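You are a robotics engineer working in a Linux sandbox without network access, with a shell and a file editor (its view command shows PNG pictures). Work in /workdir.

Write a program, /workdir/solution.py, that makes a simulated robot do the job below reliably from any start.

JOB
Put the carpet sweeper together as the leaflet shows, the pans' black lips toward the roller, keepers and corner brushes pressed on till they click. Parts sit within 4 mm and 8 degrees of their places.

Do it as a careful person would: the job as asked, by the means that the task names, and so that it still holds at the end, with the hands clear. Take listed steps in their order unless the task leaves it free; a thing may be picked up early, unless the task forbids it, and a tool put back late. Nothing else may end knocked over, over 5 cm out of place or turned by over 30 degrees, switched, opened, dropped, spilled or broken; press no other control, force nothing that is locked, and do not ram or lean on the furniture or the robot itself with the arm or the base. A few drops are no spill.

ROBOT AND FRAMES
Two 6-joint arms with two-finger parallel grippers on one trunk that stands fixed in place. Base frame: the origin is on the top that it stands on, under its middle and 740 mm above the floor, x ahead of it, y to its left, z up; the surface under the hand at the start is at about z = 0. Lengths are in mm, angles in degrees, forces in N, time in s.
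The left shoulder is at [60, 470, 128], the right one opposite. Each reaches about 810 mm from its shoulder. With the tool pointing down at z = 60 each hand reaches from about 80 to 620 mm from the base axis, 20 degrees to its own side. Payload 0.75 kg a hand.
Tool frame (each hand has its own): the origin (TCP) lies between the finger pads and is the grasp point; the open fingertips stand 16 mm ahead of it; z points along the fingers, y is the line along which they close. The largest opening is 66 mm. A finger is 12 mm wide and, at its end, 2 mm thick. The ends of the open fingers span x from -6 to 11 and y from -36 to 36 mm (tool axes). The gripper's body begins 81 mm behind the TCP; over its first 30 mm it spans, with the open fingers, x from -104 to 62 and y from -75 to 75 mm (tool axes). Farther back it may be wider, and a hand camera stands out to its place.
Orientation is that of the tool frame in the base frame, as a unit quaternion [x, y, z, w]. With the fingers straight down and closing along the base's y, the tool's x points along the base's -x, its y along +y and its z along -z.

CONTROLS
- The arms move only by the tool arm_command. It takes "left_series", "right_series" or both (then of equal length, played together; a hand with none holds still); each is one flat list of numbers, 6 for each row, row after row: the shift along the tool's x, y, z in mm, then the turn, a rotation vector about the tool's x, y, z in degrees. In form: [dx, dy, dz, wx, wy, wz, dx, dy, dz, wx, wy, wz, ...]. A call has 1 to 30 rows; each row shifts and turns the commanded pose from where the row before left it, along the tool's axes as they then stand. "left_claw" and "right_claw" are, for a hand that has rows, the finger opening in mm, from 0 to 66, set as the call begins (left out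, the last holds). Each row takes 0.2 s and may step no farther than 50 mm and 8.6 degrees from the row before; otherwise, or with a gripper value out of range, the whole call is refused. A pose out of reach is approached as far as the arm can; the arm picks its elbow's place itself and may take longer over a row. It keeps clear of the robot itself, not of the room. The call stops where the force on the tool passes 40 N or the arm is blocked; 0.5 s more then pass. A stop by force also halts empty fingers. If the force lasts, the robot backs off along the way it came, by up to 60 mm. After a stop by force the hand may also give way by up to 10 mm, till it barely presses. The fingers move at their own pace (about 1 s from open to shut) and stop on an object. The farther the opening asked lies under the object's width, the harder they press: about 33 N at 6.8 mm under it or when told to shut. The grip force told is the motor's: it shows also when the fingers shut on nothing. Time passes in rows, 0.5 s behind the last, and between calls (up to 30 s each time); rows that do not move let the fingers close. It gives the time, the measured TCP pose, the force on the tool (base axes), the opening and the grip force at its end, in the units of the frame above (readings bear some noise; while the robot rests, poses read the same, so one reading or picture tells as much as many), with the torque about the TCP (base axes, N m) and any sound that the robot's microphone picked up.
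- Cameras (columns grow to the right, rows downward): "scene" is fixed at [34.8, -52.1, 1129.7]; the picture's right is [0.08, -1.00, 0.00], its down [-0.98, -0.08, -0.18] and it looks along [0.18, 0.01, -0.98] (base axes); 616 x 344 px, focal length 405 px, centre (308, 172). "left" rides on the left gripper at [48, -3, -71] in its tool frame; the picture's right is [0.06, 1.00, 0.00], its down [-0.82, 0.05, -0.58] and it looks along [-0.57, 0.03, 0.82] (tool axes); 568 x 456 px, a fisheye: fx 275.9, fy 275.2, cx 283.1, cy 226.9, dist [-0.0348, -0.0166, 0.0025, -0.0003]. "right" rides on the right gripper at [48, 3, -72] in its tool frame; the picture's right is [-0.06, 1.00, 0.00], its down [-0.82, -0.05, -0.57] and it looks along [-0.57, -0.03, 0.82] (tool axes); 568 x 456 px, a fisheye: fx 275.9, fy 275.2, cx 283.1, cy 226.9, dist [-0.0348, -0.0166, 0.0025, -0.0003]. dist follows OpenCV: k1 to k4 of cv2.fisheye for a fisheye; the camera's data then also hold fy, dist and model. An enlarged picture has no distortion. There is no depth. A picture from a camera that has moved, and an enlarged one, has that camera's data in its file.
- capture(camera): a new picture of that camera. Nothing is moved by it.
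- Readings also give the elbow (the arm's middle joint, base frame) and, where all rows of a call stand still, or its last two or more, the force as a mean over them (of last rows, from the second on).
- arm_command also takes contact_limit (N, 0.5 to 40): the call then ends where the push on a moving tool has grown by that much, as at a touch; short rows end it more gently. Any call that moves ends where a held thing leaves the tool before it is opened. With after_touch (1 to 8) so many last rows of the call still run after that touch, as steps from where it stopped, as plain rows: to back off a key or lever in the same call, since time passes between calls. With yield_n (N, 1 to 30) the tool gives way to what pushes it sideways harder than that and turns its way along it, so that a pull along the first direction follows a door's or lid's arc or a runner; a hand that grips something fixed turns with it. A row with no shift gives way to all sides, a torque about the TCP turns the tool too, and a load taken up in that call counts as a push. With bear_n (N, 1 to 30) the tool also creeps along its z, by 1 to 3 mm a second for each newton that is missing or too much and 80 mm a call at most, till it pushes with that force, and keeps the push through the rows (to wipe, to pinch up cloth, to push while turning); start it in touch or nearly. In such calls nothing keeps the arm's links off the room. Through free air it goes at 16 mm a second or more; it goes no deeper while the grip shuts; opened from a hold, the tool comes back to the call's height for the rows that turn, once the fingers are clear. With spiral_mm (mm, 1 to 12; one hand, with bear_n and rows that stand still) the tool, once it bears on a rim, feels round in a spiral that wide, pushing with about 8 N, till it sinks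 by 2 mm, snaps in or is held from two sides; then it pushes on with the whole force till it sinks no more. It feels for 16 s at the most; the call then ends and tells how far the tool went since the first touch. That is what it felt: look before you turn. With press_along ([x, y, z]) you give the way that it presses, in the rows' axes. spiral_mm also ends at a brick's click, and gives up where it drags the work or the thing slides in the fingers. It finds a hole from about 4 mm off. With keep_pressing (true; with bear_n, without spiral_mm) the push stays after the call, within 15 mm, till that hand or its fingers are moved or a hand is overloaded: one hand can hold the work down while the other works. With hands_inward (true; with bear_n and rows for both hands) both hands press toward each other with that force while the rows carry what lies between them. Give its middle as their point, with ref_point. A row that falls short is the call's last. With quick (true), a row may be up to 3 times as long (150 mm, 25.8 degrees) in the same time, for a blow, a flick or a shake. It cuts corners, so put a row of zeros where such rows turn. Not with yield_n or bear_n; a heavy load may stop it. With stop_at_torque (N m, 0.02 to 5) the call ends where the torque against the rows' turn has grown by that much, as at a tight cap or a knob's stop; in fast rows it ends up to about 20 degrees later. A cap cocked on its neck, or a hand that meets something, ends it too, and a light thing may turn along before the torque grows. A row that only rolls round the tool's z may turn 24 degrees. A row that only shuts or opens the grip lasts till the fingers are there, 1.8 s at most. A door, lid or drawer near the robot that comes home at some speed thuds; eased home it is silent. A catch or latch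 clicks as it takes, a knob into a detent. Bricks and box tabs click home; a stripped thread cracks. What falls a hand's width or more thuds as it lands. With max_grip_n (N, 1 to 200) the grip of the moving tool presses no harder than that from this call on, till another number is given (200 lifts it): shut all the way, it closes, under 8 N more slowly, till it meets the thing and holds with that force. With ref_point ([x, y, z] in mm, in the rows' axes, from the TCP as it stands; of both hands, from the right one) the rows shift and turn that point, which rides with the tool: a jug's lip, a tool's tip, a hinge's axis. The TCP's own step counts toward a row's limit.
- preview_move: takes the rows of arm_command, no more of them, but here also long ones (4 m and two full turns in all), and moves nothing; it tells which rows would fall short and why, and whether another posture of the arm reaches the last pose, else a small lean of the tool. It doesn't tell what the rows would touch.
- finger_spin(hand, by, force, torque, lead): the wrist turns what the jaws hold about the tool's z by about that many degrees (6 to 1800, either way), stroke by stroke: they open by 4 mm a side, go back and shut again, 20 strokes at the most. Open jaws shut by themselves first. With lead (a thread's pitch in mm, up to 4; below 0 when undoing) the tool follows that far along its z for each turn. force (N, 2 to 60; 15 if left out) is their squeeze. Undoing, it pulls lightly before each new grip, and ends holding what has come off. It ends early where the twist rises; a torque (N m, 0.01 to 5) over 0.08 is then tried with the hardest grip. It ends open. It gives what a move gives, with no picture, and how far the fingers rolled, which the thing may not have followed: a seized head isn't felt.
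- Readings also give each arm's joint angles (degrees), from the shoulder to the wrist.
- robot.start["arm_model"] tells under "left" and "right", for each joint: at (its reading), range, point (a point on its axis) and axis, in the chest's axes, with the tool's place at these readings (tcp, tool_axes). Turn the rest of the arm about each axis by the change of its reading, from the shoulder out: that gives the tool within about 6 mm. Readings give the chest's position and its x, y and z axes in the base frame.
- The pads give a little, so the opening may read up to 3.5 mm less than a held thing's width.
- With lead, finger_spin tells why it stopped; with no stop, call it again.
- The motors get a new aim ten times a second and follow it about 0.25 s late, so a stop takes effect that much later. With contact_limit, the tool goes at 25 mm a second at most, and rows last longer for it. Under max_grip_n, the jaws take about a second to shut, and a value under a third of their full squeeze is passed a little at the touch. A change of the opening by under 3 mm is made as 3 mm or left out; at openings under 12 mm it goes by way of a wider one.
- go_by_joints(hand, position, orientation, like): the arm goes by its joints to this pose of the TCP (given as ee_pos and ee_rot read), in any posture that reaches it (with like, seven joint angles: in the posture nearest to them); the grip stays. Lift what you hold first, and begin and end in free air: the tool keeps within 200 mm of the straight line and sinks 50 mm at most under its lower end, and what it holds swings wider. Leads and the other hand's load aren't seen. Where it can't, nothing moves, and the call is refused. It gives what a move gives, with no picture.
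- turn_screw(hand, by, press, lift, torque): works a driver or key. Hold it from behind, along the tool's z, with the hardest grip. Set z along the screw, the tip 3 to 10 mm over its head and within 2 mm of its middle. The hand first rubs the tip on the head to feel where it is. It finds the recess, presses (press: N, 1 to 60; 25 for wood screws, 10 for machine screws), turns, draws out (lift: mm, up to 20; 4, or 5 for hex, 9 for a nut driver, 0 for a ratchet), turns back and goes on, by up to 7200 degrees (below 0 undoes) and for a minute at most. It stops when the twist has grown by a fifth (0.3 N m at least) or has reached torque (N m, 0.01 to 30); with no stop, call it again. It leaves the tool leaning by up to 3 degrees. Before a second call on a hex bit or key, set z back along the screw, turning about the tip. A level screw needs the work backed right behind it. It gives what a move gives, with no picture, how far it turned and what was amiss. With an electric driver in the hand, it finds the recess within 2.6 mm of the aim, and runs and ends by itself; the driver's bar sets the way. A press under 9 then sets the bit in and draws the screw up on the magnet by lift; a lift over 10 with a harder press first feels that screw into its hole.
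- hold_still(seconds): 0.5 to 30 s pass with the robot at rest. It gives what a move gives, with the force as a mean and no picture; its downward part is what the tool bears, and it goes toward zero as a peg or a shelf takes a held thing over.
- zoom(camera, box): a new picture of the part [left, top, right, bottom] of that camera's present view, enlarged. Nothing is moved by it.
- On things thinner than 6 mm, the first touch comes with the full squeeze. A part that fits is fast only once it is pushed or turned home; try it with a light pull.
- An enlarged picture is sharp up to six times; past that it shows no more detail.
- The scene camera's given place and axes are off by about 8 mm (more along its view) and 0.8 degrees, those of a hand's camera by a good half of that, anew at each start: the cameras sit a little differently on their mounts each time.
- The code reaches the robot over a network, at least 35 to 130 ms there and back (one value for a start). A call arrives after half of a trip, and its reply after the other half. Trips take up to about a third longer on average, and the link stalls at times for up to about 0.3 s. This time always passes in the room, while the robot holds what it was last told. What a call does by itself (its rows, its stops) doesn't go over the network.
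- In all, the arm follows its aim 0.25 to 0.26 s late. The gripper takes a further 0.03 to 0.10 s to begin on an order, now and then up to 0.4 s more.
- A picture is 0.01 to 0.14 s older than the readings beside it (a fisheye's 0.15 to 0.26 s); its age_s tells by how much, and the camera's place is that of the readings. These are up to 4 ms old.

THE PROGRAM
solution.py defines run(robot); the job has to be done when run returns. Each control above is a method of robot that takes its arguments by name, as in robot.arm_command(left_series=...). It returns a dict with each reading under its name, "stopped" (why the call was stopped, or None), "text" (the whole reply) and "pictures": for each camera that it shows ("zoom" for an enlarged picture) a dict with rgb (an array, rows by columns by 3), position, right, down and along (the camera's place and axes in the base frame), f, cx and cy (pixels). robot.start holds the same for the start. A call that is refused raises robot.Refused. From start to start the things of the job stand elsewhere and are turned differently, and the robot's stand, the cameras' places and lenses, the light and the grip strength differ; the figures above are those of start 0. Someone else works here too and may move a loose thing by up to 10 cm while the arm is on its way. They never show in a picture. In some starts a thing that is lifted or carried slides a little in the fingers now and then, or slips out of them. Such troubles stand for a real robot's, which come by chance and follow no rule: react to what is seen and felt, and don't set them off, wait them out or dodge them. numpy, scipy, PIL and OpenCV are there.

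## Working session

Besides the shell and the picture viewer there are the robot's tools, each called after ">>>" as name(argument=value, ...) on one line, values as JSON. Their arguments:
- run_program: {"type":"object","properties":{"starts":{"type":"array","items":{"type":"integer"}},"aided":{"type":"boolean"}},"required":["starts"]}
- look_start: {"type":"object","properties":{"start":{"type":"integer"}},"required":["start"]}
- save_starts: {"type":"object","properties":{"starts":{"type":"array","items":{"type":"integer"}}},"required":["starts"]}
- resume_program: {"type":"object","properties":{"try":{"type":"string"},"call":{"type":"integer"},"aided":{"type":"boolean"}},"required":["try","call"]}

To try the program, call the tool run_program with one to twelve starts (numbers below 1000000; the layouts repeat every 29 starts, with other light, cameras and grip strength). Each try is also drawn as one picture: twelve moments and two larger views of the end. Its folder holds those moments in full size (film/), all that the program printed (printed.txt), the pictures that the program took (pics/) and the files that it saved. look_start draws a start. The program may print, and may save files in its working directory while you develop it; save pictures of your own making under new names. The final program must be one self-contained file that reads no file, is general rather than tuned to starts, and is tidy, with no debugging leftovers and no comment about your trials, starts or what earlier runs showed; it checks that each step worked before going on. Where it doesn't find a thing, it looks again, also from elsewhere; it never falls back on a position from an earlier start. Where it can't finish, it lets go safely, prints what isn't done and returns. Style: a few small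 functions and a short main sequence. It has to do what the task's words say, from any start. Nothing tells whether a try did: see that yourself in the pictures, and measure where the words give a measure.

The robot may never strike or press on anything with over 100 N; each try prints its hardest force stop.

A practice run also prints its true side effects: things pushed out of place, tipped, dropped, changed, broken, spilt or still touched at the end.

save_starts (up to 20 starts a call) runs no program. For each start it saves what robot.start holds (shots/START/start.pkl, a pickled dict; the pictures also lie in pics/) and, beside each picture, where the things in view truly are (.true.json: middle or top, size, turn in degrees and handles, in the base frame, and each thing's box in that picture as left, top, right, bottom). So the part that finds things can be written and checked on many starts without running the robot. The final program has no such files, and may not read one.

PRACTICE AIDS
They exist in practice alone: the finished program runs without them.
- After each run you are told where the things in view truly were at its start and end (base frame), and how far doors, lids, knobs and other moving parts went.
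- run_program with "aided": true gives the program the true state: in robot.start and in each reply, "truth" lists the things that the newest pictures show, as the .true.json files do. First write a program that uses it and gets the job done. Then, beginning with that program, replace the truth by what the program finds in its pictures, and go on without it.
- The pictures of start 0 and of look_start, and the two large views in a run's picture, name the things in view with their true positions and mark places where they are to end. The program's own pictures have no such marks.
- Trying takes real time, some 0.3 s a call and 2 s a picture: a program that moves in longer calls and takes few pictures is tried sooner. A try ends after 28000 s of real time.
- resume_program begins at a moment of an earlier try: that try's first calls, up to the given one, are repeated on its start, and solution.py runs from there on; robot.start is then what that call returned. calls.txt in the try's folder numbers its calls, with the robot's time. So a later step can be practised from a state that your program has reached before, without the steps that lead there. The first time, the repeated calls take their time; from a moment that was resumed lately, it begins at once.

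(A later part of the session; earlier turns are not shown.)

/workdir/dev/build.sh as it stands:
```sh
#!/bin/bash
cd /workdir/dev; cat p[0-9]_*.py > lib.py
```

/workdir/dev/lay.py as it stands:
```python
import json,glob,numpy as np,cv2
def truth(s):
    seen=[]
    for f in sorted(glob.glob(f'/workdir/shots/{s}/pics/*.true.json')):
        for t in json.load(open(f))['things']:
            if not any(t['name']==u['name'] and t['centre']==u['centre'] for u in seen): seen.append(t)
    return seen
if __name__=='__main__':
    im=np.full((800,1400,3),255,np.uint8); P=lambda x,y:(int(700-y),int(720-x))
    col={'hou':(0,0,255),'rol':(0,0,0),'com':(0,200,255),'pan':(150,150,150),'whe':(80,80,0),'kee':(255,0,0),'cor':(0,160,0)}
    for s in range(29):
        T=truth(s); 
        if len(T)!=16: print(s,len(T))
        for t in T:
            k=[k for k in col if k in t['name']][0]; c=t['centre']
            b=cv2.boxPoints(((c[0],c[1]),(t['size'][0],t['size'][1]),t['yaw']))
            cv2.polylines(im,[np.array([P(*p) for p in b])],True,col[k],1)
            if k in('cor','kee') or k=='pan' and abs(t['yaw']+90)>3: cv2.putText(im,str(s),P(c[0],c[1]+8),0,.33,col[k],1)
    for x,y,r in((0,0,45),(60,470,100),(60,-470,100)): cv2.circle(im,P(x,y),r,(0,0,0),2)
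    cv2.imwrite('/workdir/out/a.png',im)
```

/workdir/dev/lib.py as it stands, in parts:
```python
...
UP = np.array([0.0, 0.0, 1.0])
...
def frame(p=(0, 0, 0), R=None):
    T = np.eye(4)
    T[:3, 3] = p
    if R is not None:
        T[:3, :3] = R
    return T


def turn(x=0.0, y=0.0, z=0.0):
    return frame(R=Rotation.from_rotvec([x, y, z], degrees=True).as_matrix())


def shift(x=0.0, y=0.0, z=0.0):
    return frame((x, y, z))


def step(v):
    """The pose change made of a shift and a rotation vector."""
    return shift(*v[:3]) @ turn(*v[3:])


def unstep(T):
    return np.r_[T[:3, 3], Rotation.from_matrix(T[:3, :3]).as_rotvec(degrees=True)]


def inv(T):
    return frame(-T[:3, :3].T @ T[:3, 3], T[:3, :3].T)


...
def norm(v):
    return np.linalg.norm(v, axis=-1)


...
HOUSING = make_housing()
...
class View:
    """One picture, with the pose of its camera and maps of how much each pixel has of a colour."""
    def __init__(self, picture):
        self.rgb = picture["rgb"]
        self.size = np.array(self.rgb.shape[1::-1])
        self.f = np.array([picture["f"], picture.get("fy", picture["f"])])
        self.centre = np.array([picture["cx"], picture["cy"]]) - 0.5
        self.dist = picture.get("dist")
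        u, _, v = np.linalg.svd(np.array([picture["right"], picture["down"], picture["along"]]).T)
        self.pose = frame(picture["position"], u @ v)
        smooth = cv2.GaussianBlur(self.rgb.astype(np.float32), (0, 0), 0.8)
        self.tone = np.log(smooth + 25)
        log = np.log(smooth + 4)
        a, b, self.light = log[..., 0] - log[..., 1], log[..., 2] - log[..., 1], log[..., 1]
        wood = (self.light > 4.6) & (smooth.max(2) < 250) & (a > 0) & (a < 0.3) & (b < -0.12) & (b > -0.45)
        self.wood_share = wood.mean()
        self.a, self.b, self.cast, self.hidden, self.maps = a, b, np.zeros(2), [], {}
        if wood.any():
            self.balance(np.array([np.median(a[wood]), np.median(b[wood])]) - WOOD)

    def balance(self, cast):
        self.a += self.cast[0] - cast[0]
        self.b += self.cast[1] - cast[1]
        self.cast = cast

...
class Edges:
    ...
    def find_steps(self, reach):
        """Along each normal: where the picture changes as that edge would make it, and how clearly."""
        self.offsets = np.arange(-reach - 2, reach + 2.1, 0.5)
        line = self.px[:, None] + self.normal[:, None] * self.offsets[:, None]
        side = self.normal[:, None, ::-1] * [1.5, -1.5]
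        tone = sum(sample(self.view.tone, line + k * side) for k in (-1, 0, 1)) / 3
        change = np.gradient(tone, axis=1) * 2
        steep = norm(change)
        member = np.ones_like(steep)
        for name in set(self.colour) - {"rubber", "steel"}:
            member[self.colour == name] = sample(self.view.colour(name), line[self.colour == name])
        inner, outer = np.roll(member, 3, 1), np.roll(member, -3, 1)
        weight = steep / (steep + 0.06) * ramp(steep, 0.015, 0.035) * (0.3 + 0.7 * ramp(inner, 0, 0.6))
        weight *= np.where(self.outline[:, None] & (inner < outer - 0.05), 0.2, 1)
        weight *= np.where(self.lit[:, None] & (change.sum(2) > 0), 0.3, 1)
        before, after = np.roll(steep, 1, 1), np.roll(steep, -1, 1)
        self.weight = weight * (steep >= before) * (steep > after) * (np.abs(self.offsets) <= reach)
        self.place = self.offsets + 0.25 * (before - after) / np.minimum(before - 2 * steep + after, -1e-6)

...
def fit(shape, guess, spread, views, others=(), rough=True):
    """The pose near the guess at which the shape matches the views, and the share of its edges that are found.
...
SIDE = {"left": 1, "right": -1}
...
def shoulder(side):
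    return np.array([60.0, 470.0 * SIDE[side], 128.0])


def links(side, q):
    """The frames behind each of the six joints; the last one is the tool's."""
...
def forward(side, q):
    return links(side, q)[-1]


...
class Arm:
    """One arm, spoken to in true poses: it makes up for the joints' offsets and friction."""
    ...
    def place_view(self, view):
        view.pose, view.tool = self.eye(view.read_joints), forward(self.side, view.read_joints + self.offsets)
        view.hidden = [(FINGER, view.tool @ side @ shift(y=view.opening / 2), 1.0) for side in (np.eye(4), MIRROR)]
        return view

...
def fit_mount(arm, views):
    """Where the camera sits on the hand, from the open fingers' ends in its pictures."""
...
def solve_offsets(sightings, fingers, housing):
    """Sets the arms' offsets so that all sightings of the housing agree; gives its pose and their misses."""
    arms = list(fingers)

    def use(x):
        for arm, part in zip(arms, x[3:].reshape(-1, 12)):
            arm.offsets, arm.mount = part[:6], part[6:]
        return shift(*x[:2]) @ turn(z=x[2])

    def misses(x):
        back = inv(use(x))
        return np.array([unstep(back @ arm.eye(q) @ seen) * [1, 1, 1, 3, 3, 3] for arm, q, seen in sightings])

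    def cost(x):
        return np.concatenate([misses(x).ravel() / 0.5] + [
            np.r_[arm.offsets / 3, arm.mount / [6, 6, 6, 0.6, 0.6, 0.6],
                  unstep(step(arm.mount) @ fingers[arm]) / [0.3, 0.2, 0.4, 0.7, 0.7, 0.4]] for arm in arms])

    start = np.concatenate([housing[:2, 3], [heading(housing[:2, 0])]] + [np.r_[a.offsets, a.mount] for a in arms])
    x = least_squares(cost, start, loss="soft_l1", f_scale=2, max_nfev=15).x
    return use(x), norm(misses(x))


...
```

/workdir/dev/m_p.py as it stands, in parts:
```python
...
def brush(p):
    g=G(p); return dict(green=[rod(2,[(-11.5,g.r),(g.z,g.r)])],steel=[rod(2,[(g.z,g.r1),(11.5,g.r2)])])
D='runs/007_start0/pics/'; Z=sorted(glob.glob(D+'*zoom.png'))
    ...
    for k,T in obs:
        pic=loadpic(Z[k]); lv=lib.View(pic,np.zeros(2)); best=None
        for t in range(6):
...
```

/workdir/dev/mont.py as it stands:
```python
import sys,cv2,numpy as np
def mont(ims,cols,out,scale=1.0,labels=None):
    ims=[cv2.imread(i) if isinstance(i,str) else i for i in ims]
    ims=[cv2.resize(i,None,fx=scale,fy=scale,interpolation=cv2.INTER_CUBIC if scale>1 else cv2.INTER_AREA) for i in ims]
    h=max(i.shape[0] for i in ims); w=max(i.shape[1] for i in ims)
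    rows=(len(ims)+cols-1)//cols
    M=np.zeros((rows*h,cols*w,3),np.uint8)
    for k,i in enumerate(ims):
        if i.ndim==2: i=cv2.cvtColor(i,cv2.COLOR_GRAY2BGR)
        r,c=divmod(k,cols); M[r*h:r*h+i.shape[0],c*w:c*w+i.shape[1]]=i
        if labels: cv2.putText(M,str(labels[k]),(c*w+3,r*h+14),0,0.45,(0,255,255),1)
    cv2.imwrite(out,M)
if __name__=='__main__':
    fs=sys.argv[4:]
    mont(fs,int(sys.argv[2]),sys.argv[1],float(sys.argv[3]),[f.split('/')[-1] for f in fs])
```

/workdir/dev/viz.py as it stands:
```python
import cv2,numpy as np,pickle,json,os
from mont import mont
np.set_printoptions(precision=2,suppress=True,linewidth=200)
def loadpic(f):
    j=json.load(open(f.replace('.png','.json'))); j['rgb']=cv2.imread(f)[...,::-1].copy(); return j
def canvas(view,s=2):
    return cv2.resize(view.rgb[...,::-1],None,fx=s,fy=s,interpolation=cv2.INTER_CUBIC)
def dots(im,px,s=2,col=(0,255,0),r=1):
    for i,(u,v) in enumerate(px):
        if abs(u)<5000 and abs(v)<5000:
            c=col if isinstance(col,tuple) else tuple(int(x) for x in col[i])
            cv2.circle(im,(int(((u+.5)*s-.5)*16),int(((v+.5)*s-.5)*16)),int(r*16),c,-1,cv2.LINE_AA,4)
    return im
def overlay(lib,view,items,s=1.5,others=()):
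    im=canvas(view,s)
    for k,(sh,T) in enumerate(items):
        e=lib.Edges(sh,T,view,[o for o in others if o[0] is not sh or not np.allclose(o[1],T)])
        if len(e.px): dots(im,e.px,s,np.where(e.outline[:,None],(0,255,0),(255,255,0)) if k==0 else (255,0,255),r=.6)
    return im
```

```bash
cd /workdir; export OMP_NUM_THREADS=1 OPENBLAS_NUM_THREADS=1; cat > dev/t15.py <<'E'
from lib import *
from viz import *
import sys,glob,time
def solve(L,extra,fw=1,verbose=False):
    S=L['S']; out={}
    for h in SIDE:
        ss=[(q,T) for s,q,T in S if s==h]; cam=L['arms'][h][2]; F=L['F'][h]
        def eye(x,q): 
            qq=q+x[:6]; fr=links(h,q); e=x[15:]
            tool=fr[-1][:3,3]; 
            if 'flex' in extra:
                for j,k in ((1,0),(2,1),(4,2),(3,3)):
                    ax=fr[j][:3,1 if j!=3 else 2]; arm=(tool-80*fr[-1][:3,2])-fr[j][:3,3]; qq[j]+=e[k]*np.cross(arm,-UP)@ax/500
            T=forward(h,qq)
            if 'base' in extra: T=frame(shoulder(h))@turn(e[4],e[5],0)@shift(0,0,e[6]*3)@frame(-shoulder(h))@T
            if 'scale' in extra: pass
            return T@step(x[6:12])@cam
        def miss(x):
            H=shift(*x[12:14])@turn(z=x[14]); 
            return np.array([unstep(inv(H)@eye(x,q)@(shift(*(T[:3,3]*x[22]*.01*('scale' in extra)))@T)) for q,T in ss])
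        def cost(x): return np.r_[(miss(x)*[1,1,1,3,3,3]).ravel()/.5,x[:6]/3,x[6:12]/[6,6,6,.6,.6,.6],fw*unstep(step(x[6:12])@F)/[.3,.2,.4,.7,.7,.4],x[15:]/2]
        x0=np.zeros(23); x0[6:12]=L['arms'][h][1]; x0[12:15]=unstep(L['H'])[[0,1,5]]
        r=least_squares(cost,x0); m=miss(r.x); out[h]=r.x
        print('  ',h,extra,fw,np.sqrt((m**2).mean(0)),r.x[:6].round(1),r.x[12:15].round(1),r.x[15:].round(1),unstep(step(r.x[6:12])@F).round(1))
        if verbose: print(m)
if __name__=='__main__':
  for f in sorted(glob.glob('../runs/015*/log.pkl')):
    L=pickle.load(open(f,'rb')); print(f,[round(t['share'],2) for t in L['fits']])
    for e,fw in (('',1),('',0),('flex',1),('base',1),('scale',1)): solve(L,e,fw)
E
cd dev; python3 t15.py
```

```text
../runs/015_start0/log.pkl [0.9, 0.88, 0.82, 0.85, 0.83, 0.84, 0.83, 0.82, 0.79, 0.79, 0.8, 0.91, 0.88, 0.93, 0.95, 0.88, 0.88, 0.87, 0.88, 0.87, 0.88]
   left  1 [0.42 0.59 0.24 0.16 0.18 0.08] [ 0.  -0.2  0.1 -0.2  1.3  1.5] [340.8 -10.3  -1.5] [0. 0. 0. 0. 0. 0. 0. 0.] [ 0.5 -0.3  0.1  0.5 -0.4  0.1]
   right  1 [0.27 0.34 0.16 0.1  0.11 0.06] [ 0.   0.2 -0.8  2.1 -2.4 -0.7] [354.6  -3.6  -1. ] [0. 0. 0. 0. 0. 0. 0. 0.] [-0.1 -0.2  0.1 -0.1 -0.3 -0.1]
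   left  0 [0.46 0.31 0.23 0.15 0.16 0.08] [-0.  -0.1 -0.1 -0.2  1.4  1.2] [340.6 -10.6  -1.5] [0. 0. 0. 0. 0. 0. 0. 0.] [ 1.1 -1.   0.1  0.5 -0.5  0.4]
   right  0 [0.21 0.25 0.18 0.05 0.11 0.07] [-0.   0.2 -0.7  2.1 -2.4 -0.5] [354.7  -4.   -1. ] [0. 0. 0. 0. 0. 0. 0. 0.] [-0.2 -0.9  0.2 -0.2 -0.3 -0.3]
   left flex 1 [0.37 0.6  0.21 0.15 0.19 0.07] [ 0.   0.   0.8 -0.2  1.3  1.5] [340.5  -9.6  -1.5] [-0.4 -0.7 -0.4  0.4  0.   0.   0.   0. ] [ 0.6 -0.3  0.1  0.6 -0.4  0.1]
   right flex 1 [0.26 0.32 0.17 0.08 0.1  0.07] [-0.   0.5 -1.2  2.1 -2.4 -0.7] [355.   -2.9  -1. ] [-0.1  0.3  0.1 -0.7  0.   0.   0.   0. ] [-0.1 -0.2 -0.1 -0.1 -0.3 -0.1]
   left base 1 [0.45 0.58 0.18 0.15 0.19 0.09] [ 0.  -0.5  0.2 -0.3  1.4  1.5] [340.6 -10.   -1.5] [-0.   0.  -0.  -0.   0.2  0.  -0.2  0. ] [ 0.5 -0.3  0.1  0.5 -0.4  0.1]
   right base 1 [0.27 0.32 0.19 0.08 0.08 0.06] [-0.   0.6 -0.8  2.1 -2.4 -0.8] [354.7  -3.4  -0.9] [ 0.  -0.  -0.   0.   0.4 -0.1 -0.1  0. ] [-0.1 -0.2 -0.1 -0.1 -0.3 -0.1]
   left scale 1 [0.42 0.58 0.25 0.16 0.18 0.08] [ 0.  -0.2  0.1 -0.2  1.3  1.5] [340.7 -10.2  -1.6] [ 0.   0.   0.   0.   0.   0.   0.  -0.1] [ 0.5 -0.3  0.2  0.5 -0.4  0.1]
   right scale 1 [0.28 0.33 0.14 0.09 0.11 0.06] [ 0.   0.2 -0.8  2.1 -2.4 -0.7] [354.7  -3.5  -1. ] [-0.   0.   0.   0.   0.   0.   0.   0.2] [-0.1 -0.2 -0.1 -0.1 -0.3 -0.1]
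../runs/015_start28/log.pkl [0.93, 0.89, 0.85, 0.89, 0.93, 0.9, 0.85, 0.82, 0.85, 0.85, 0.85, 0.83, 0.84, 0.78, 0.84, 0.82, 0.79, 0.79, 0.87, 0.86, 0.87]
   left  1 [0.48 0.37 0.38 0.08 0.2  0.1 ] [-0.  -0.1  0.1 -0.9  1.5  1.6] [327.1  45.7  -4.2] [0. 0. 0. 0. 0. 0. 0. 0.] [ 0.5 -0.1 -0.1  0.6 -0.3  0. ]
   right  1 [0.66 0.31 0.35 0.19 0.18 0.21] [-0.   0.1 -0.1 -1.2  3.3  0.1] [326.7  46.   -4.2] [0. 0. 0. 0. 0. 0. 0. 0.] [ 0.2 -0.3 -0.9  0.1 -0.  -0.1]
   left  0 [0.49 0.23 0.34 0.11 0.16 0.11] [ 0.   0.1 -0.  -0.9  1.6  1.5] [326.8  45.9  -4.2] [0. 0. 0. 0. 0. 0. 0. 0.] [ 1.2 -0.2 -0.7  0.5 -0.4  0.1]
   right  0 [0.41 0.29 0.26 0.13 0.16 0.21] [ 0.   0.4 -0.2 -1.2  3.3  0.2] [326.7  45.5  -4.2] [0. 0. 0. 0. 0. 0. 0. 0.] [ 0.6 -1.  -2.8 -0.  -0.1 -0.2]
   left flex 1 [0.41 0.33 0.34 0.06 0.18 0.11] [ 0.   0.2  0.1 -0.9  1.6  1.5] [327.2  45.5  -4.2] [-0.2 -0.4  1.4  0.8  0.   0.   0.   0. ] [ 0.5 -0.1  0.1  0.5 -0.3  0. ]
   right flex 1 [0.51 0.3  0.26 0.1  0.1  0.19] [-0.  -0.5  1.5 -1.2  3.2  0.1] [325.3  43.1  -4.2] [ 0.  -1.2  0.7  3.   0.   0.   0.   0. ] [ 0.2 -0.3 -0.2  0.  -0.1 -0.1]
   left base 1 [0.42 0.36 0.26 0.08 0.19 0.11] [ 0.  -0.4  0.  -1.   1.6  1.3] [326.8  45.9  -4. ] [-0.   0.  -0.  -0.   0.4 -0.  -0.2  0. ] [ 0.5  0.  -0.2  0.6 -0.3  0. ]
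   right base 1 [0.58 0.31 0.3  0.1  0.09 0.19] [-0.  -0.7 -0.1 -1.2  3.   0.2] [327.1  46.5  -4.3] [ 0.   0.  -0.   0.  -1.1  0.5  1.4  0. ] [ 0.3 -0.3 -0.2  0.  -0.1 -0.1]
   left scale 1 [0.46 0.37 0.39 0.07 0.2  0.1 ] [ 0.  -0.   0.1 -0.9  1.5  1.6] [326.9  45.9  -4.2] [-0.   0.   0.   0.   0.   0.   0.  -0.3] [ 0.5 -0.1  0.1  0.6 -0.3  0. ]
   right scale 1 [0.55 0.33 0.46 0.14 0.17 0.2 ] [-0.   0.3 -0.  -1.2  3.2  0.1] [326.1  45.2  -4.2] [ 0.   0.   0.   0.   0.   0.   0.  -1.1] [ 0.1 -0.2 -0.3  0.  -0.1 -0.1]
../runs/015_start3/log.pkl [0.92, 0.91, 0.87, 0.9, 0.93, 0.87, 0.86, 0.85, 0.85, 0.85, 0.85, 0.88, 0.84, 0.89, 0.92, 0.88, 0.84, 0.8, 0.86, 0.86, 0.86]
   left  1 [0.35 0.46 0.39 0.08 0.19 0.06] [ 0.   0.2 -0.6 -1.9  0.4 -0.8] [324.8  -8.8   2. ] [0. 0. 0. 0. 0. 0. 0. 0.] [ 0.5 -0.4  0.3  0.7 -0.4  0.2]
   right  1 [0.43 0.19 0.3  0.12 0.13 0.2 ] [-0.   0.4 -0.4 -2.8 -0.1  2.7] [337.2  -9.6   2.2] [0. 0. 0. 0. 0. 0. 0. 0.] [-0.3 -0.  -0.4 -0.3 -0.2  0.1]
   left  0 [0.37 0.26 0.2  0.07 0.14 0.06] [ 0.   0.3 -0.8 -1.9  0.5 -1.2] [324.6  -9.3   2. ] [0. 0. 0. 0. 0. 0. 0. 0.] [ 1.1 -1.2  0.6  0.6 -0.5  0.6]
   right  0 [0.33 0.24 0.31 0.09 0.14 0.2 ] [-0.   0.5 -0.4 -2.8 -0.1  2.4] [337.2  -9.6   2.2] [0. 0. 0. 0. 0. 0. 0. 0.] [-0.5 -0.1 -1.  -0.3 -0.2  0.3]
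   left flex 1 [0.35 0.36 0.39 0.09 0.18 0.05] [ 0.   0.5 -1.1 -1.9  0.5 -0.8] [325.3  -9.9   2. ] [ 0.   0.3  1.2 -0.8  0.   0.   0.   0. ] [ 0.5 -0.3  0.2  0.6 -0.4  0.2]
   right flex 1 [0.34 0.22 0.26 0.1  0.13 0.21] [ 0.   0.3 -0.4 -2.8 -0.   2.7] [337.  -10.    2.2] [0.  0.1 0.2 0.9 0.  0.  0.  0. ] [-0.3 -0.  -0.2 -0.3 -0.2  0.1]
   left base 1 [0.22 0.42 0.2  0.09 0.16 0.05] [ 0.   0.3 -0.6 -2.1  0.6 -1.1] [324.3  -8.5   2.3] [-0.  -0.   0.  -0.  -0.1 -0.4 -0.8  0. ] [ 0.4 -0.2 -0.   0.6 -0.4  0.2]
   right base 1 [0.33 0.25 0.18 0.09 0.08 0.19] [-0.   0.3 -0.3 -2.7 -0.2  3. ] [336.9  -9.6   1.9] [ 0.   0.  -0.  -0.  -0.3 -0.2  0.5  0. ] [-0.2 -0.2 -0.1 -0.3 -0.2  0.1]
   left scale 1 [0.34 0.47 0.39 0.08 0.19 0.05] [ 0.   0.2 -0.6 -1.9  0.5 -0.8] [324.9  -8.9   2. ] [-0.   0.   0.   0.   0.   0.   0.   0.2] [ 0.6 -0.4  0.1  0.7 -0.4  0.2]
   right scale 1 [0.41 0.22 0.33 0.11 0.13 0.2 ] [-0.   0.4 -0.4 -2.8 -0.1  2.7] [337.1  -9.7   2.2] [-0.   0.   0.   0.   0.   0.   0.  -0.2] [-0.3 -0.  -0.2 -0.3 -0.2  0.1]
```

```bash
cd /workdir; export OMP_NUM_THREADS=1 OPENBLAS_NUM_THREADS=1; cat >> dev/viz.py <<'E'
def getview(lib,run,vid,L=None,pose=None):
    L=L or pickle.load(open(f'{run}/log.pkl','rb'))
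    v=lib.View(loadpic(f'{run}/pics/{vid}.png')); v.id=vid
    d=L['views'].get(vid)
    if d:
        v.balance(d['cast']); v.pose,v.tool,v.opening,v.read_joints,v.side=d['pose'],d['tool'],d['opening'],d['q'],d['side']
        v.hidden=[(lib.FINGER,v.tool@s@lib.shift(y=v.opening/2),1.0) for s in (np.eye(4),lib.MIRROR)]
    return v
E
cat > dev/t16.py <<'E'
import lib
from lib import *
from viz import *
import glob,time
from lay import truth
class R: pass
for run in sorted(glob.glob('../runs/015*')):
    L=pickle.load(open(run+'/log.pkl','rb')); s=int(run.split('start')[1]); r=R(); r.start=pickle.load(open(f'../shots/{s}/start.pkl','rb'))
    A={h:Arm(r,h) for h in SIDE}; t=truth(s)[0]; print(run,t['centre'],t['yaw']+90)
    for h in SIDE: A[h].offsets=np.zeros(6); A[h].mount=unstep(inv(L['F'][h]))
    S=[(A[h],q,T) for h,q,T in L['S']]; F={A[h]:f for h,f in L['F'].items()}
    t0=time.time(); H,m=solve_offsets(S,F,L['H']); print(unstep(H)[[0,1,5]],m.round(1),[a.offsets.round(1) for a in A.values()],time.time()-t0)
    for vid in list(L['views'])[14:]:
        v=getview(lib,run,vid,L); A[v.side].place_view(v); T,q=fit(HOUSING,H,[6,6,6,1,1,1],[v]); print(vid,round(q,2),unstep(inv(H)@T))
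        if q>.6: S.append((A[v.side],v.read_joints,inv(v.pose)@T))
    H,m=solve_offsets(S,F,H); print(unstep(H)[[0,1,5]],m.round(1),[a.offsets.round(1) for a in A.values()])
E
cd dev; sed -i 's/loss="soft_l1", f_scale=2, max_nfev=15/loss="soft_l1", f_scale=2, x_scale="jac", max_nfev=25/' p6_cal.py; ./build.sh; python3 t16.py
```

```text
../runs/015_start0 [347.0, -9.0, 24.0] -1.0
[351.49  -2.4   -0.45] [1.  1.3 0.7 0.8 1.8 1.1 1.1 0.6 0.5 0.6 0.7 0.8 0.9 0.6] [array([ 1.4, -0.4,  0.4, -0.2,  1.3,  1.8]), array([ 0.3,  0.2, -0.7,  2.1, -2.4, -0.9])] 1.1247704029083252Traceback (most recent call last):
  File "/workdir/dev/t16.py", line 14, in <module>
    v=getview(lib,run,vid,L); A[v.side].place_view(v); T,q=fit(HOUSING,H,[6,6,6,1,1,1],[v]); print(vid,round(q,2),unstep(inv(H)@T))
  File "/workdir/dev/viz.py", line 22, in getview
    v=lib.View(loadpic(f'{run}/pics/{vid}.png')); v.id=vid
               ~~~~~~~^^^^^^^^^^^^^^^^^^^^^^^^^
  File "/workdir/dev/viz.py", line 5, in loadpic
    j=json.load(open(f.replace('.png','.json'))); j['rgb']=cv2.imread(f)[...,::-1].copy(); return j
                ~~~~^^^^^^^^^^^^^^^^^^^^^^^^^^^
FileNotFoundError: [Errno 2] No such file or directory: '../runs/015_start0/pics/038_left.json'
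```

```bash
cd /workdir; ls runs/015_start0/pics | grep png | tr '\n' ' '; grep -n capture runs/015_start0/calls.txt | cut -d: -f2 | cut -d' ' -f1 | tr '\n' ' '; python3 -c "
import pickle;L=pickle.load(open('runs/015_start0/log.pkl','rb'));print(list(L['views']))"; sed -n 1,12p runs/015_start0/calls.txt
```

```text
000_left.png 000_right.png 000_scene.png 006_scene.png 008_left.png 011_left.png 013_left.png 016_left.png 018_left.png 021_left.png 023_left.png 027_right.png 030_right.png 032_right.png 035_right.png 037_right.png 040_right.png 042_right.png 045_scene.png 047_left.png 049_left.png 052_left.png 054_left.png 056_left.png 060_right.png 062_right.png 065_right.png 067_right.png 069_right.png 5 7 9 11 13 15 17 19 22 24 26 28 30 32 34 36 38 40 42 44 46 49 51 53 55 57 ['007_left', '009_left', '011_left', '013_left', '015_left', '017_left', '019_left', '022_right', '024_right', '026_right', '028_right', '030_right', '032_right', '034_right', '038_left', '040_left', '042_left', '044_left', '046_left', '049_right', '051_right', '053_right', '055_right', '057_right']
1 1.4 s go_by_joints
2 2.8 s arm_command
3 3.6 s go_by_joints
4 5.0 s arm_command
5 5.2 s capture
6 8.3 s arm_command
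7 8.4 s capture
8 11.4 s arm_command
9 11.5 s capture
10 15.1 s arm_command
11 15.2 s capture
12 18.4 s arm_command
```

```bash
cd /workdir; export OMP_NUM_THREADS=1 OPENBLAS_NUM_THREADS=1; python3 - <<'E'
s=open('dev/viz.py').read()
s=s.replace("v=lib.View(loadpic(f'{run}/pics/{vid}.png')); v.id=vid","v=lib.View(loadpic(picfile(run,vid,L))); v.id=vid")
s+='''def picfile(run,vid,L):
    import glob
    if vid.startswith('000'): return f'{run}/pics/{vid}.png'
    fs=sorted((f for f in glob.glob(run+'/pics/*.png') if not os.path.basename(f).startswith('000')),key=lambda f:int(os.path.basename(f).split('_')[0]))
    ns=[c[0] for c in L['calls'] if c[1] in('capture','zoom')]
    return fs[len(fs)-len(ns)+ns.index(int(vid.split('_')[0]))]
'''
open('dev/viz.py','w').write(s)
E
cd dev; python3 t16.py
```

```text
../runs/015_start0 [347.0, -9.0, 24.0] -1.0
[351.49  -2.4   -0.45] [1.  1.3 0.7 0.8 1.8 1.1 1.1 0.6 0.5 0.6 0.7 0.8 0.9 0.6] [array([ 1.4, -0.4,  0.4, -0.2,  1.3,  1.8]), array([ 0.3,  0.2, -0.7,  2.1, -2.4, -0.9])] 1.436288595199585
038_left 0.87 [-0.99 -6.28 -1.92 -0.66 -0.19  0.02]
040_left 0.94 [-0.42 -1.2  -0.9  -0.45 -0.41  0.01]
042_left 0.8 [ 2.75 -2.28 -1.8  -0.96 -0.49 -0.32]
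044_left 0.88 [ 3.62 -2.46 -2.89 -0.48 -0.64 -0.03]
046_left 0.85 [ 0.24 -3.92 -1.6   0.2  -0.43  0.33]
049_right 0.97 [-1.19  3.04 -0.9   0.48  0.09  0.24]
051_right 0.95 [ 0.22  0.45 -0.63  0.2  -0.17  0.06]
053_right 0.89 [ 2.87  0.19 -3.07  0.05 -0.75  0.  ]
055_right 0.92 [ 1.67  1.84 -0.86  0.33  0.19  0.16]
057_right 0.93 [-0.7   1.89 -0.17  0.04  0.01 -0.04]
[353.8   -3.1   -0.49] [1.1 1.  2.1 1.9 1.5 2.1 2.1 0.9 0.8 1.2 0.8 1.  1.1 0.8 4.7 1.6 3.6 4.  2.8 2.9 0.9 4.3 2.3 1.5] [array([ 1.5,  0.2, -0.6, -0.3,  1.8,  1.8]), array([ 0.1,  0.3, -1. ,  2.1, -2.3, -0.9])]
../runs/015_start28 [335.0, 48.0, 24.0] -4.0
[327.02  45.83  -4.27] [0.7 0.9 1.1 1.4 0.8 1.2 0.8 0.8 1.4 1.2 1.  1.8 1.2 1.3] [array([-0. , -0.1,  0.1, -0.9,  1.5,  1.6]), array([-0. ,  0.2, -0.1, -1.2,  3.3,  0.1])] 0.8310062885284424
038_left 0.93 [ 0.12 -2.38 -3.38 -0.69 -0.01 -0.25]
040_left 0.93 [ 0.81 -0.45 -1.3  -0.39 -0.18  0.04]
042_left 0.77 [ 2.01  0.99 -1.72 -0.29 -0.09  0.02]
044_left 0.85 [ 1.97  0.52 -3.5  -0.4  -0.09 -0.16]
046_left 0.85 [ 0.31 -1.54 -4.89  0.28 -0.11  0.03]
049_right 0.96 [ 2.    2.84  0.42  0.43  0.24 -0.33]
051_right 0.9 [ 0.1   0.5  -2.96  0.28  0.27  0.21]
053_right 0.79 [ 3.98  0.56 -2.31 -0.07 -1.05 -0.02]
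055_right 0.92 [2.49 1.43 1.26 0.75 0.09 0.21]
057_right 0.89 [ 0.47  5.56 -2.75  0.58  0.1   0.  ]
[330.53  45.6   -4.24] [0.9 1.3 1.3 1.9 0.9 1.6 2.  1.1 1.1 1.3 1.3 1.9 1.6 2.  2.8 1.4 1.2 1.5 1.5 2.  3.3 4.6 3.5 5. ] [array([ 0.3,  0.6, -0.9, -0.9,  2. ,  1.8]), array([-0.3,  0.5, -0.6, -1.2,  3.5, -0.1])]
../runs/015_start3 [328.0, -4.0, 24.0] 3.0
[331.07  -5.6    2.84] [1.2 1.  0.5 0.8 0.5 0.8 1.3 0.6 0.4 1.4 1.1 0.7 1.2 1.1] [array([ 0.7,  0.3, -0.7, -1.9,  0.5, -0.9]), array([ 0.8,  0.5, -0.5, -2.8, -0.1,  2.8])] 0.9756832122802734
038_left 0.92 [ 1.27 -2.16 -3.32 -0.42 -0.09 -0.14]
040_left 0.93 [ 0.85 -0.16 -1.62 -0.11 -0.21  0.02]
042_left 0.83 [ 2.08 -0.38 -0.78 -0.55 -0.25 -0.12]
044_left 0.87 [ 3.08 -1.03 -2.61 -0.33 -0.45  0.09]
046_left 0.94 [ 2.06 -0.64 -3.54  0.33 -0.21  0.32]
049_right 0.88 [-2.09  3.26 -3.18  0.51  0.2   0.03]
051_right 0.94 [-0.68 -0.84 -0.82  0.35  0.12  0.06]
053_right 0.84 [ 1.55  0.78 -0.05  0.83 -0.67  0.15]
055_right 0.95 [ 2.17  1.98 -1.35  0.15  0.03  0.25]
057_right 0.93 [-1.71  2.33 -2.02  0.13 -0.37 -0.25]
[333.17  -5.62   2.66] [1.3 0.9 1.5 1.5 0.6 1.9 2.  0.8 0.7 2.2 1.4 0.9 1.  1.5 2.2 1.1 1.7 2.7 1.6 3.8 1.7 3.  2.5 2. ] [array([ 1. ,  0.8, -1.5, -2. ,  0.9, -0.6]), array([ 0.6,  0.9, -1.1, -2.8,  0.2,  2.9])]
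```

```bash
cd /workdir; export OMP_NUM_THREADS=1 OPENBLAS_NUM_THREADS=1; python3 - <<'E'
s=open('dev/p3_vision.py').read()
s=s.replace("self.tone = np.log(smooth + 25)","self.tone = (smooth + 25) ** GAMMA / GAMMA")
s=s.replace("""        steep = norm(change)
""","""        rise, steep = norm(change), norm(change / tone / GAMMA)
""")
s=s.replace("""before, after = np.roll(steep, 1, 1), np.roll(steep, -1, 1)
        self.weight = weight * (steep >= before) * (steep > after) * (np.abs(self.offsets) <= reach)
        self.place = self.offsets + 0.25 * (before - after) / np.minimum(before - 2 * steep + after, -1e-6)""","""before, after = np.roll(rise, 1, 1), np.roll(rise, -1, 1)
        self.weight = weight * (rise >= before) * (rise > after) * (np.abs(self.offsets) <= reach)
        self.place = self.offsets + 0.25 * (before - after) / np.minimum(before - 2 * rise + after, -1e-6)""")
s=s.replace("WOOD = ","GAMMA = 1.0\nWOOD = ",1)
open('dev/p3_vision.py','w').write(s)
E
cat > dev/t16.py <<'E'
import lib
from lib import *
from viz import *
import glob,time,sys
from lay import truth
class R: pass
for g in (1.0,1.6):
 lib.GAMMA=g
 for run in sorted(glob.glob('../runs/015*')):
    L=pickle.load(open(run+'/log.pkl','rb')); s=int(run.split('start')[1]); r=R(); r.start=pickle.load(open(f'../shots/{s}/start.pkl','rb'))
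    A={h:Arm(r,h) for h in SIDE}; t=truth(s)[0]; print(g,run,t['centre'],t['yaw']+90)
    V=[getview(lib,run,vid,L) for vid in L['views']]; S=[]; F={}
    for h in SIDE:
        A[h].offsets,A[h].mount,_=L['arms'][h]
    for v in V:
        A[v.side].place_view(v); T,q=fit(HOUSING,L['H'],[6,6,6,1,1,1],[v]); S.append((A[v.side],v.read_joints,inv(v.pose)@T))
    for h in SIDE: F[A[h]]=fit_mount(A[h],[v for v in V[:14:2] if v.side==h])[0]; A[h].offsets=np.zeros(6)
    H,m=solve_offsets(S[:14],F,L['H']); print(unstep(H)[[0,1,5]],m.round(1),[a.offsets.round(1) for a in A.values()])
    E=np.array([unstep(inv(H)@a.eye(q)@T) for a,q,T in S[14:]]); print('  far L',E[:5].mean(0),'R',E[5:].mean(0),'rms',np.sqrt((E**2).mean(0)))
E
cd dev; ./build.sh; python3 t16.py
```

```text
1.0 ../runs/015_start0 [347.0, -9.0, 24.0] -1.0
[351.07  -2.56  -0.57] [0.6 1.3 0.6 0.7 1.8 1.1 1.1 0.6 0.5 0.6 0.7 0.6 0.9 0.3] [array([ 1.3, -0.3,  0.4, -0.2,  1.3,  1.8]), array([ 0.3,  0.2, -0.6,  2.2, -2.4, -0.8])]
  far L [-0.02 -2.43 -0.39 -0.37 -0.35  0.04] R [ 0.5   0.81  0.04  0.14 -0.07  0.05] rms [1.22 1.99 0.82 0.37 0.3  0.14]
1.0 ../runs/015_start28 [335.0, 48.0, 24.0] -4.0
[326.62  45.89  -4.27] [0.6 0.9 1.  1.3 0.8 1.  0.8 0.7 1.3 1.  1.1 1.8 1.2 1.3] [array([-0. , -0. ,  0.1, -0.9,  1.5,  1.6]), array([-0. ,  0.3, -0.2, -1.2,  3.3,  0.1])]
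  far L [ 0.84 -0.25 -2.   -0.25 -0.14 -0.03] R [ 2.33  2.06 -2.05  0.01  0.12  0.09] rms [2.44 2.13 2.29 0.34 0.34 0.23]
1.0 ../runs/015_start3 [328.0, -4.0, 24.0] 3.0
[330.54  -5.61   2.9 ] [0.9 1.  0.4 0.7 0.6 0.8 1.3 0.4 0.4 1.3 1.1 0.8 1.3 0.8] [array([ 0.7,  0.3, -0.7, -1.9,  0.4, -1. ]), array([ 0.8,  0.5, -0.5, -2.8, -0.1,  2.8])]
  far L [ 1.91  0.13 -1.57 -0.04 -0.14  0.04] R [-1.13  0.79 -0.07  0.23  0.02  0.04] rms [1.83 0.92 1.28 0.25 0.19 0.1 ]
1.6 ../runs/015_start0 [347.0, -9.0, 24.0] -1.0
[350.62  -2.49  -0.54] [0.6 1.4 0.6 0.7 1.7 1.2 1.4 0.7 0.6 0.6 0.8 0.5 1.  0.5] [array([ 1.3, -0.3,  0.4, -0.3,  1.2,  1.8]), array([ 0.4,  0.2, -0.6,  2.2, -2.5, -0.8])]
  far L [-0.14 -1.98  0.08 -0.28 -0.25  0.06] R [ 0.23  0.8   0.48  0.13 -0.04  0.07] rms [0.88 1.67 0.98 0.31 0.22 0.12]
1.6 ../runs/015_start28 [335.0, 48.0, 24.0] -4.0
[326.32  45.94  -4.28] [0.5 1.  1.  1.3 0.9 0.9 0.8 0.9 1.1 0.9 1.  1.7 1.  1. ] [array([-0. ,  0. ,  0.1, -0.9,  1.5,  1.5]), array([-0. ,  0.3, -0.2, -1.1,  3.3,  0.1])]
  far L [ 0.62  0.07 -1.46 -0.17 -0.1  -0.01] R [ 2.2   1.3  -1.35 -0.07  0.12  0.09] rms [2.24 1.55 1.74 0.35 0.34 0.23]
1.6 ../runs/015_start3 [328.0, -4.0, 24.0] 3.0
[330.25  -5.64   2.86] [0.9 1.1 0.3 0.7 0.7 0.8 1.2 0.4 0.4 1.3 1.1 0.7 1.3 0.7] [array([ 0.7,  0.3, -0.6, -1.9,  0.4, -1.1]), array([ 0.8,  0.5, -0.5, -2.8, -0.1,  2.8])]
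  far L [ 1.63  0.42 -1.38  0.05 -0.09  0.06] R [-1.22  0.39  0.6   0.15  0.1   0.04] rms [1.63 0.65 1.16 0.18 0.2  0.11]
```

```bash
cd /workdir; Z=($(ls runs/007_start0/pics/*zoom.png)); python3 dev/mont.py out/a.png 4 0.68 ${Z[5]} ${Z[6]} ${Z[7]} ${Z[10]} ${Z[13]} ${Z[14]} ${Z[16]} ${Z[19]}
```

```text
(no output)
```

View /workdir/out/a.png

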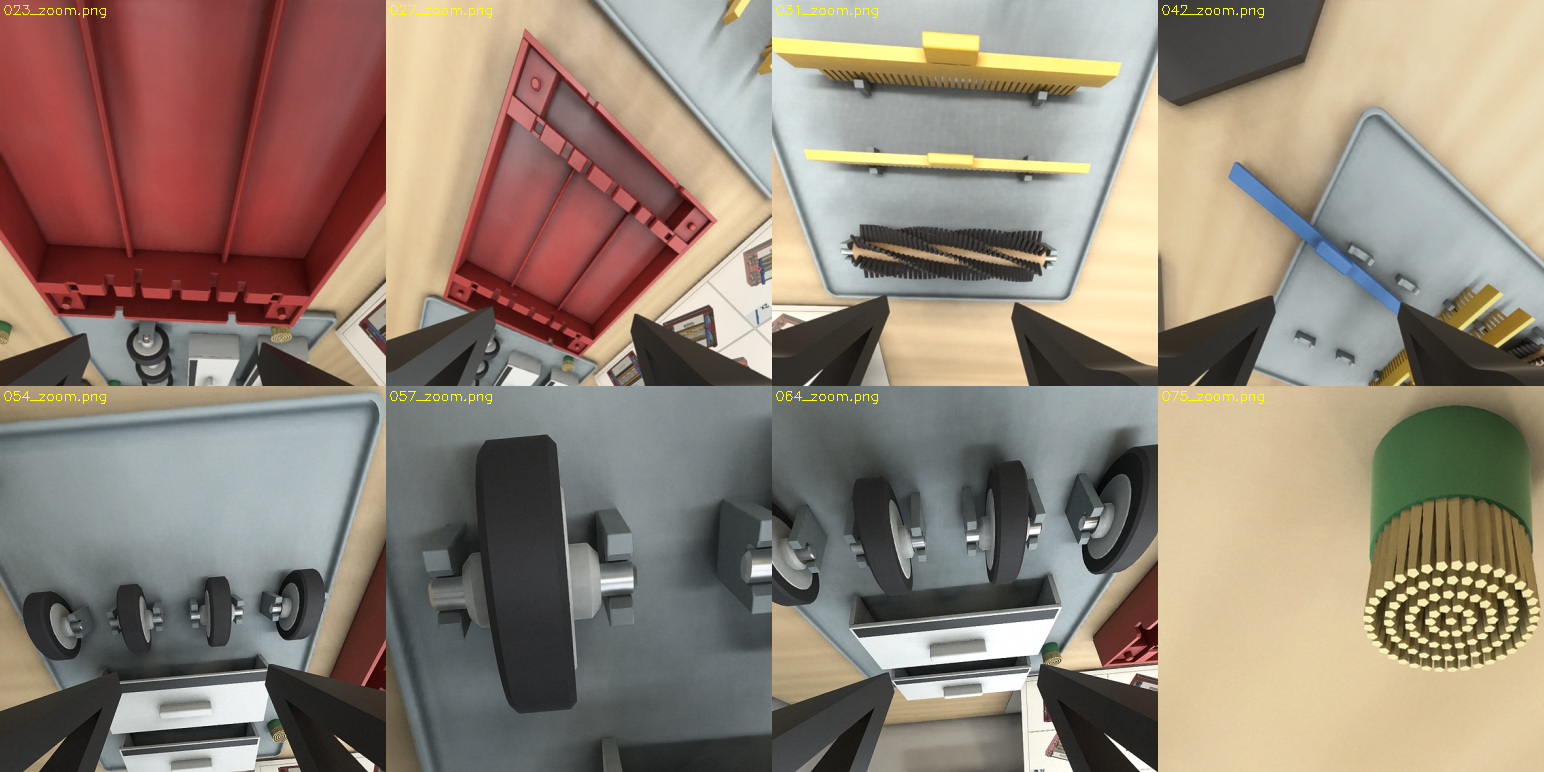

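```bash
cd /workdir; export OMP_NUM_THREADS=1 OPENBLAS_NUM_THREADS=1; sed -i 's/lib.View(pic,np.zeros(2))/lib.View(pic)/' dev/m_p.py; sed -i 's/steel=\[rod(2,\[(g.z,g.r1),(11.5,g.r2)\])\]/yellow=[rod(2,[(g.z,g.r1),(11.5,g.r2)])]/' dev/m_p.py; time python3 dev/m_p.py wheel pan 2>&1 | tail -24
```

```text
[-4.08 -6.77  5.1  -2.13 -0.07  1.09] 0.6681818181818182
[-10.69  -1.03  -2.08  -0.73   2.11   2.88] 0.6532258064516129
[ -1.75 -12.62   1.56  -3.05  -0.01   0.7 ] 0.8244274809160306
[ -2.62 -12.5   -1.8   -3.06   0.41   0.64] 0.8076923076923077
[  5.31 -12.26   0.14  -3.22  -0.21  -0.27] 0.7509433962264151
[  5.11 -12.39   3.69  -2.92  -0.43   0.01] 0.6691449814126395
8 0.39 {'w': 7.1, 'w2': 5.63, 'r2': 23.5, 'dw': 7.17, 'dr': 17.08, 'hw': 13.65, 'hw2': 11.7, 'hr': 7.15, 'hr2': 4.89, 'ar': 2.78}
6 0.32 {'w': 7.07, 'w2': 5.57, 'r2': 23.49, 'dw': 7.17, 'dr': 17.08, 'hw': 13.61, 'hw2': 11.57, 'hr': 7.12, 'hr2': 4.82, 'ar': 2.63}
4 0.2 {'w': 7.04, 'w2': 5.53, 'r2': 23.49, 'dw': 7.17, 'dr': 17.08, 'hw': 13.56, 'hw2': 11.51, 'hr': 7.1, 'hr2': 4.88, 'ar': 2.35}
3 0.14 {'w': 7.03, 'w2': 5.51, 'r2': 23.48, 'dw': 7.17, 'dr': 17.08, 'hw': 13.53, 'hw2': 11.49, 'hr': 7.08, 'hr2': 4.93, 'ar': 2.22}
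2 0.12 {'w': 7.02, 'w2': 5.51, 'r2': 23.48, 'dw': 7.17, 'dr': 17.08, 'hw': 13.53, 'hw2': 11.49, 'hr': 7.07, 'hr2': 4.97, 'ar': 2.22}
[-2.72 -1.87  1.51 -3.01  1.98  0.61] 0.586687306501548
[  5.52 -12.75   1.36  -2.91  -0.64  -0.06] 0.743202416918429
[  4.76 -12.96   2.09  -2.93  -0.6    0.07] 0.7493224932249323
[ 1.06 -7.06 -2.9  -2.37  0.63  2.11] 0.4326241134751773
[-11.01  -4.21  -8.1   -2.11   2.78   1.93] 0.7507204610951008
8 0.3 {'x0': -30.58, 'x1': 32.11, 'z1': 10.46, 'th': 4.13, 't0': -5.78, 't1': 2.36, 'tl': 24.43, 'z0': -26.63, 'sw': 3.54, 's0': -30.33, 's1': -20.15, 'sl': 80.1}
6 0.13 {'x0': -30.77, 'x1': 31.97, 'z1': 10.54, 'th': 3.6, 't0': -5.34, 't1': 2.59, 'tl': 24.46, 'z0': -24.87, 'sw': 3.91, 's0': -29.9, 's1': -19.93, 'sl': 80.07}
4 0.18 {'x0': -31.39, 'x1': 31.08, 'z1': 11.07, 'th': 4.75, 't0': -6.37, 't1': 1.51, 'tl': 24.5, 'z0': -24.72, 'sw': 3.86, 's0': -31.52, 's1': -17.95, 'sl': 79.09}
3 0.12 {'x0': -31.44, 'x1': 30.91, 'z1': 11.12, 'th': 3.58, 't0': -5.2, 't1': 2.32, 'tl': 24.56, 'z0': -24.23, 'sw': 3.88, 's0': -30.55, 's1': -20.94, 'sl': 79.84}
2 0.12 {'x0': -31.61, 'x1': 30.47, 'z1': 10.89, 'th': 3.01, 't0': -5.21, 't1': 2.24, 'tl': 24.58, 'z0': -24.3, 'sw': 3.91, 's0': -29.51, 's1': -21.39, 'sl': 79.99}
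real	0m12.887s
user	0m12.814s
sys	0m0.068s
```

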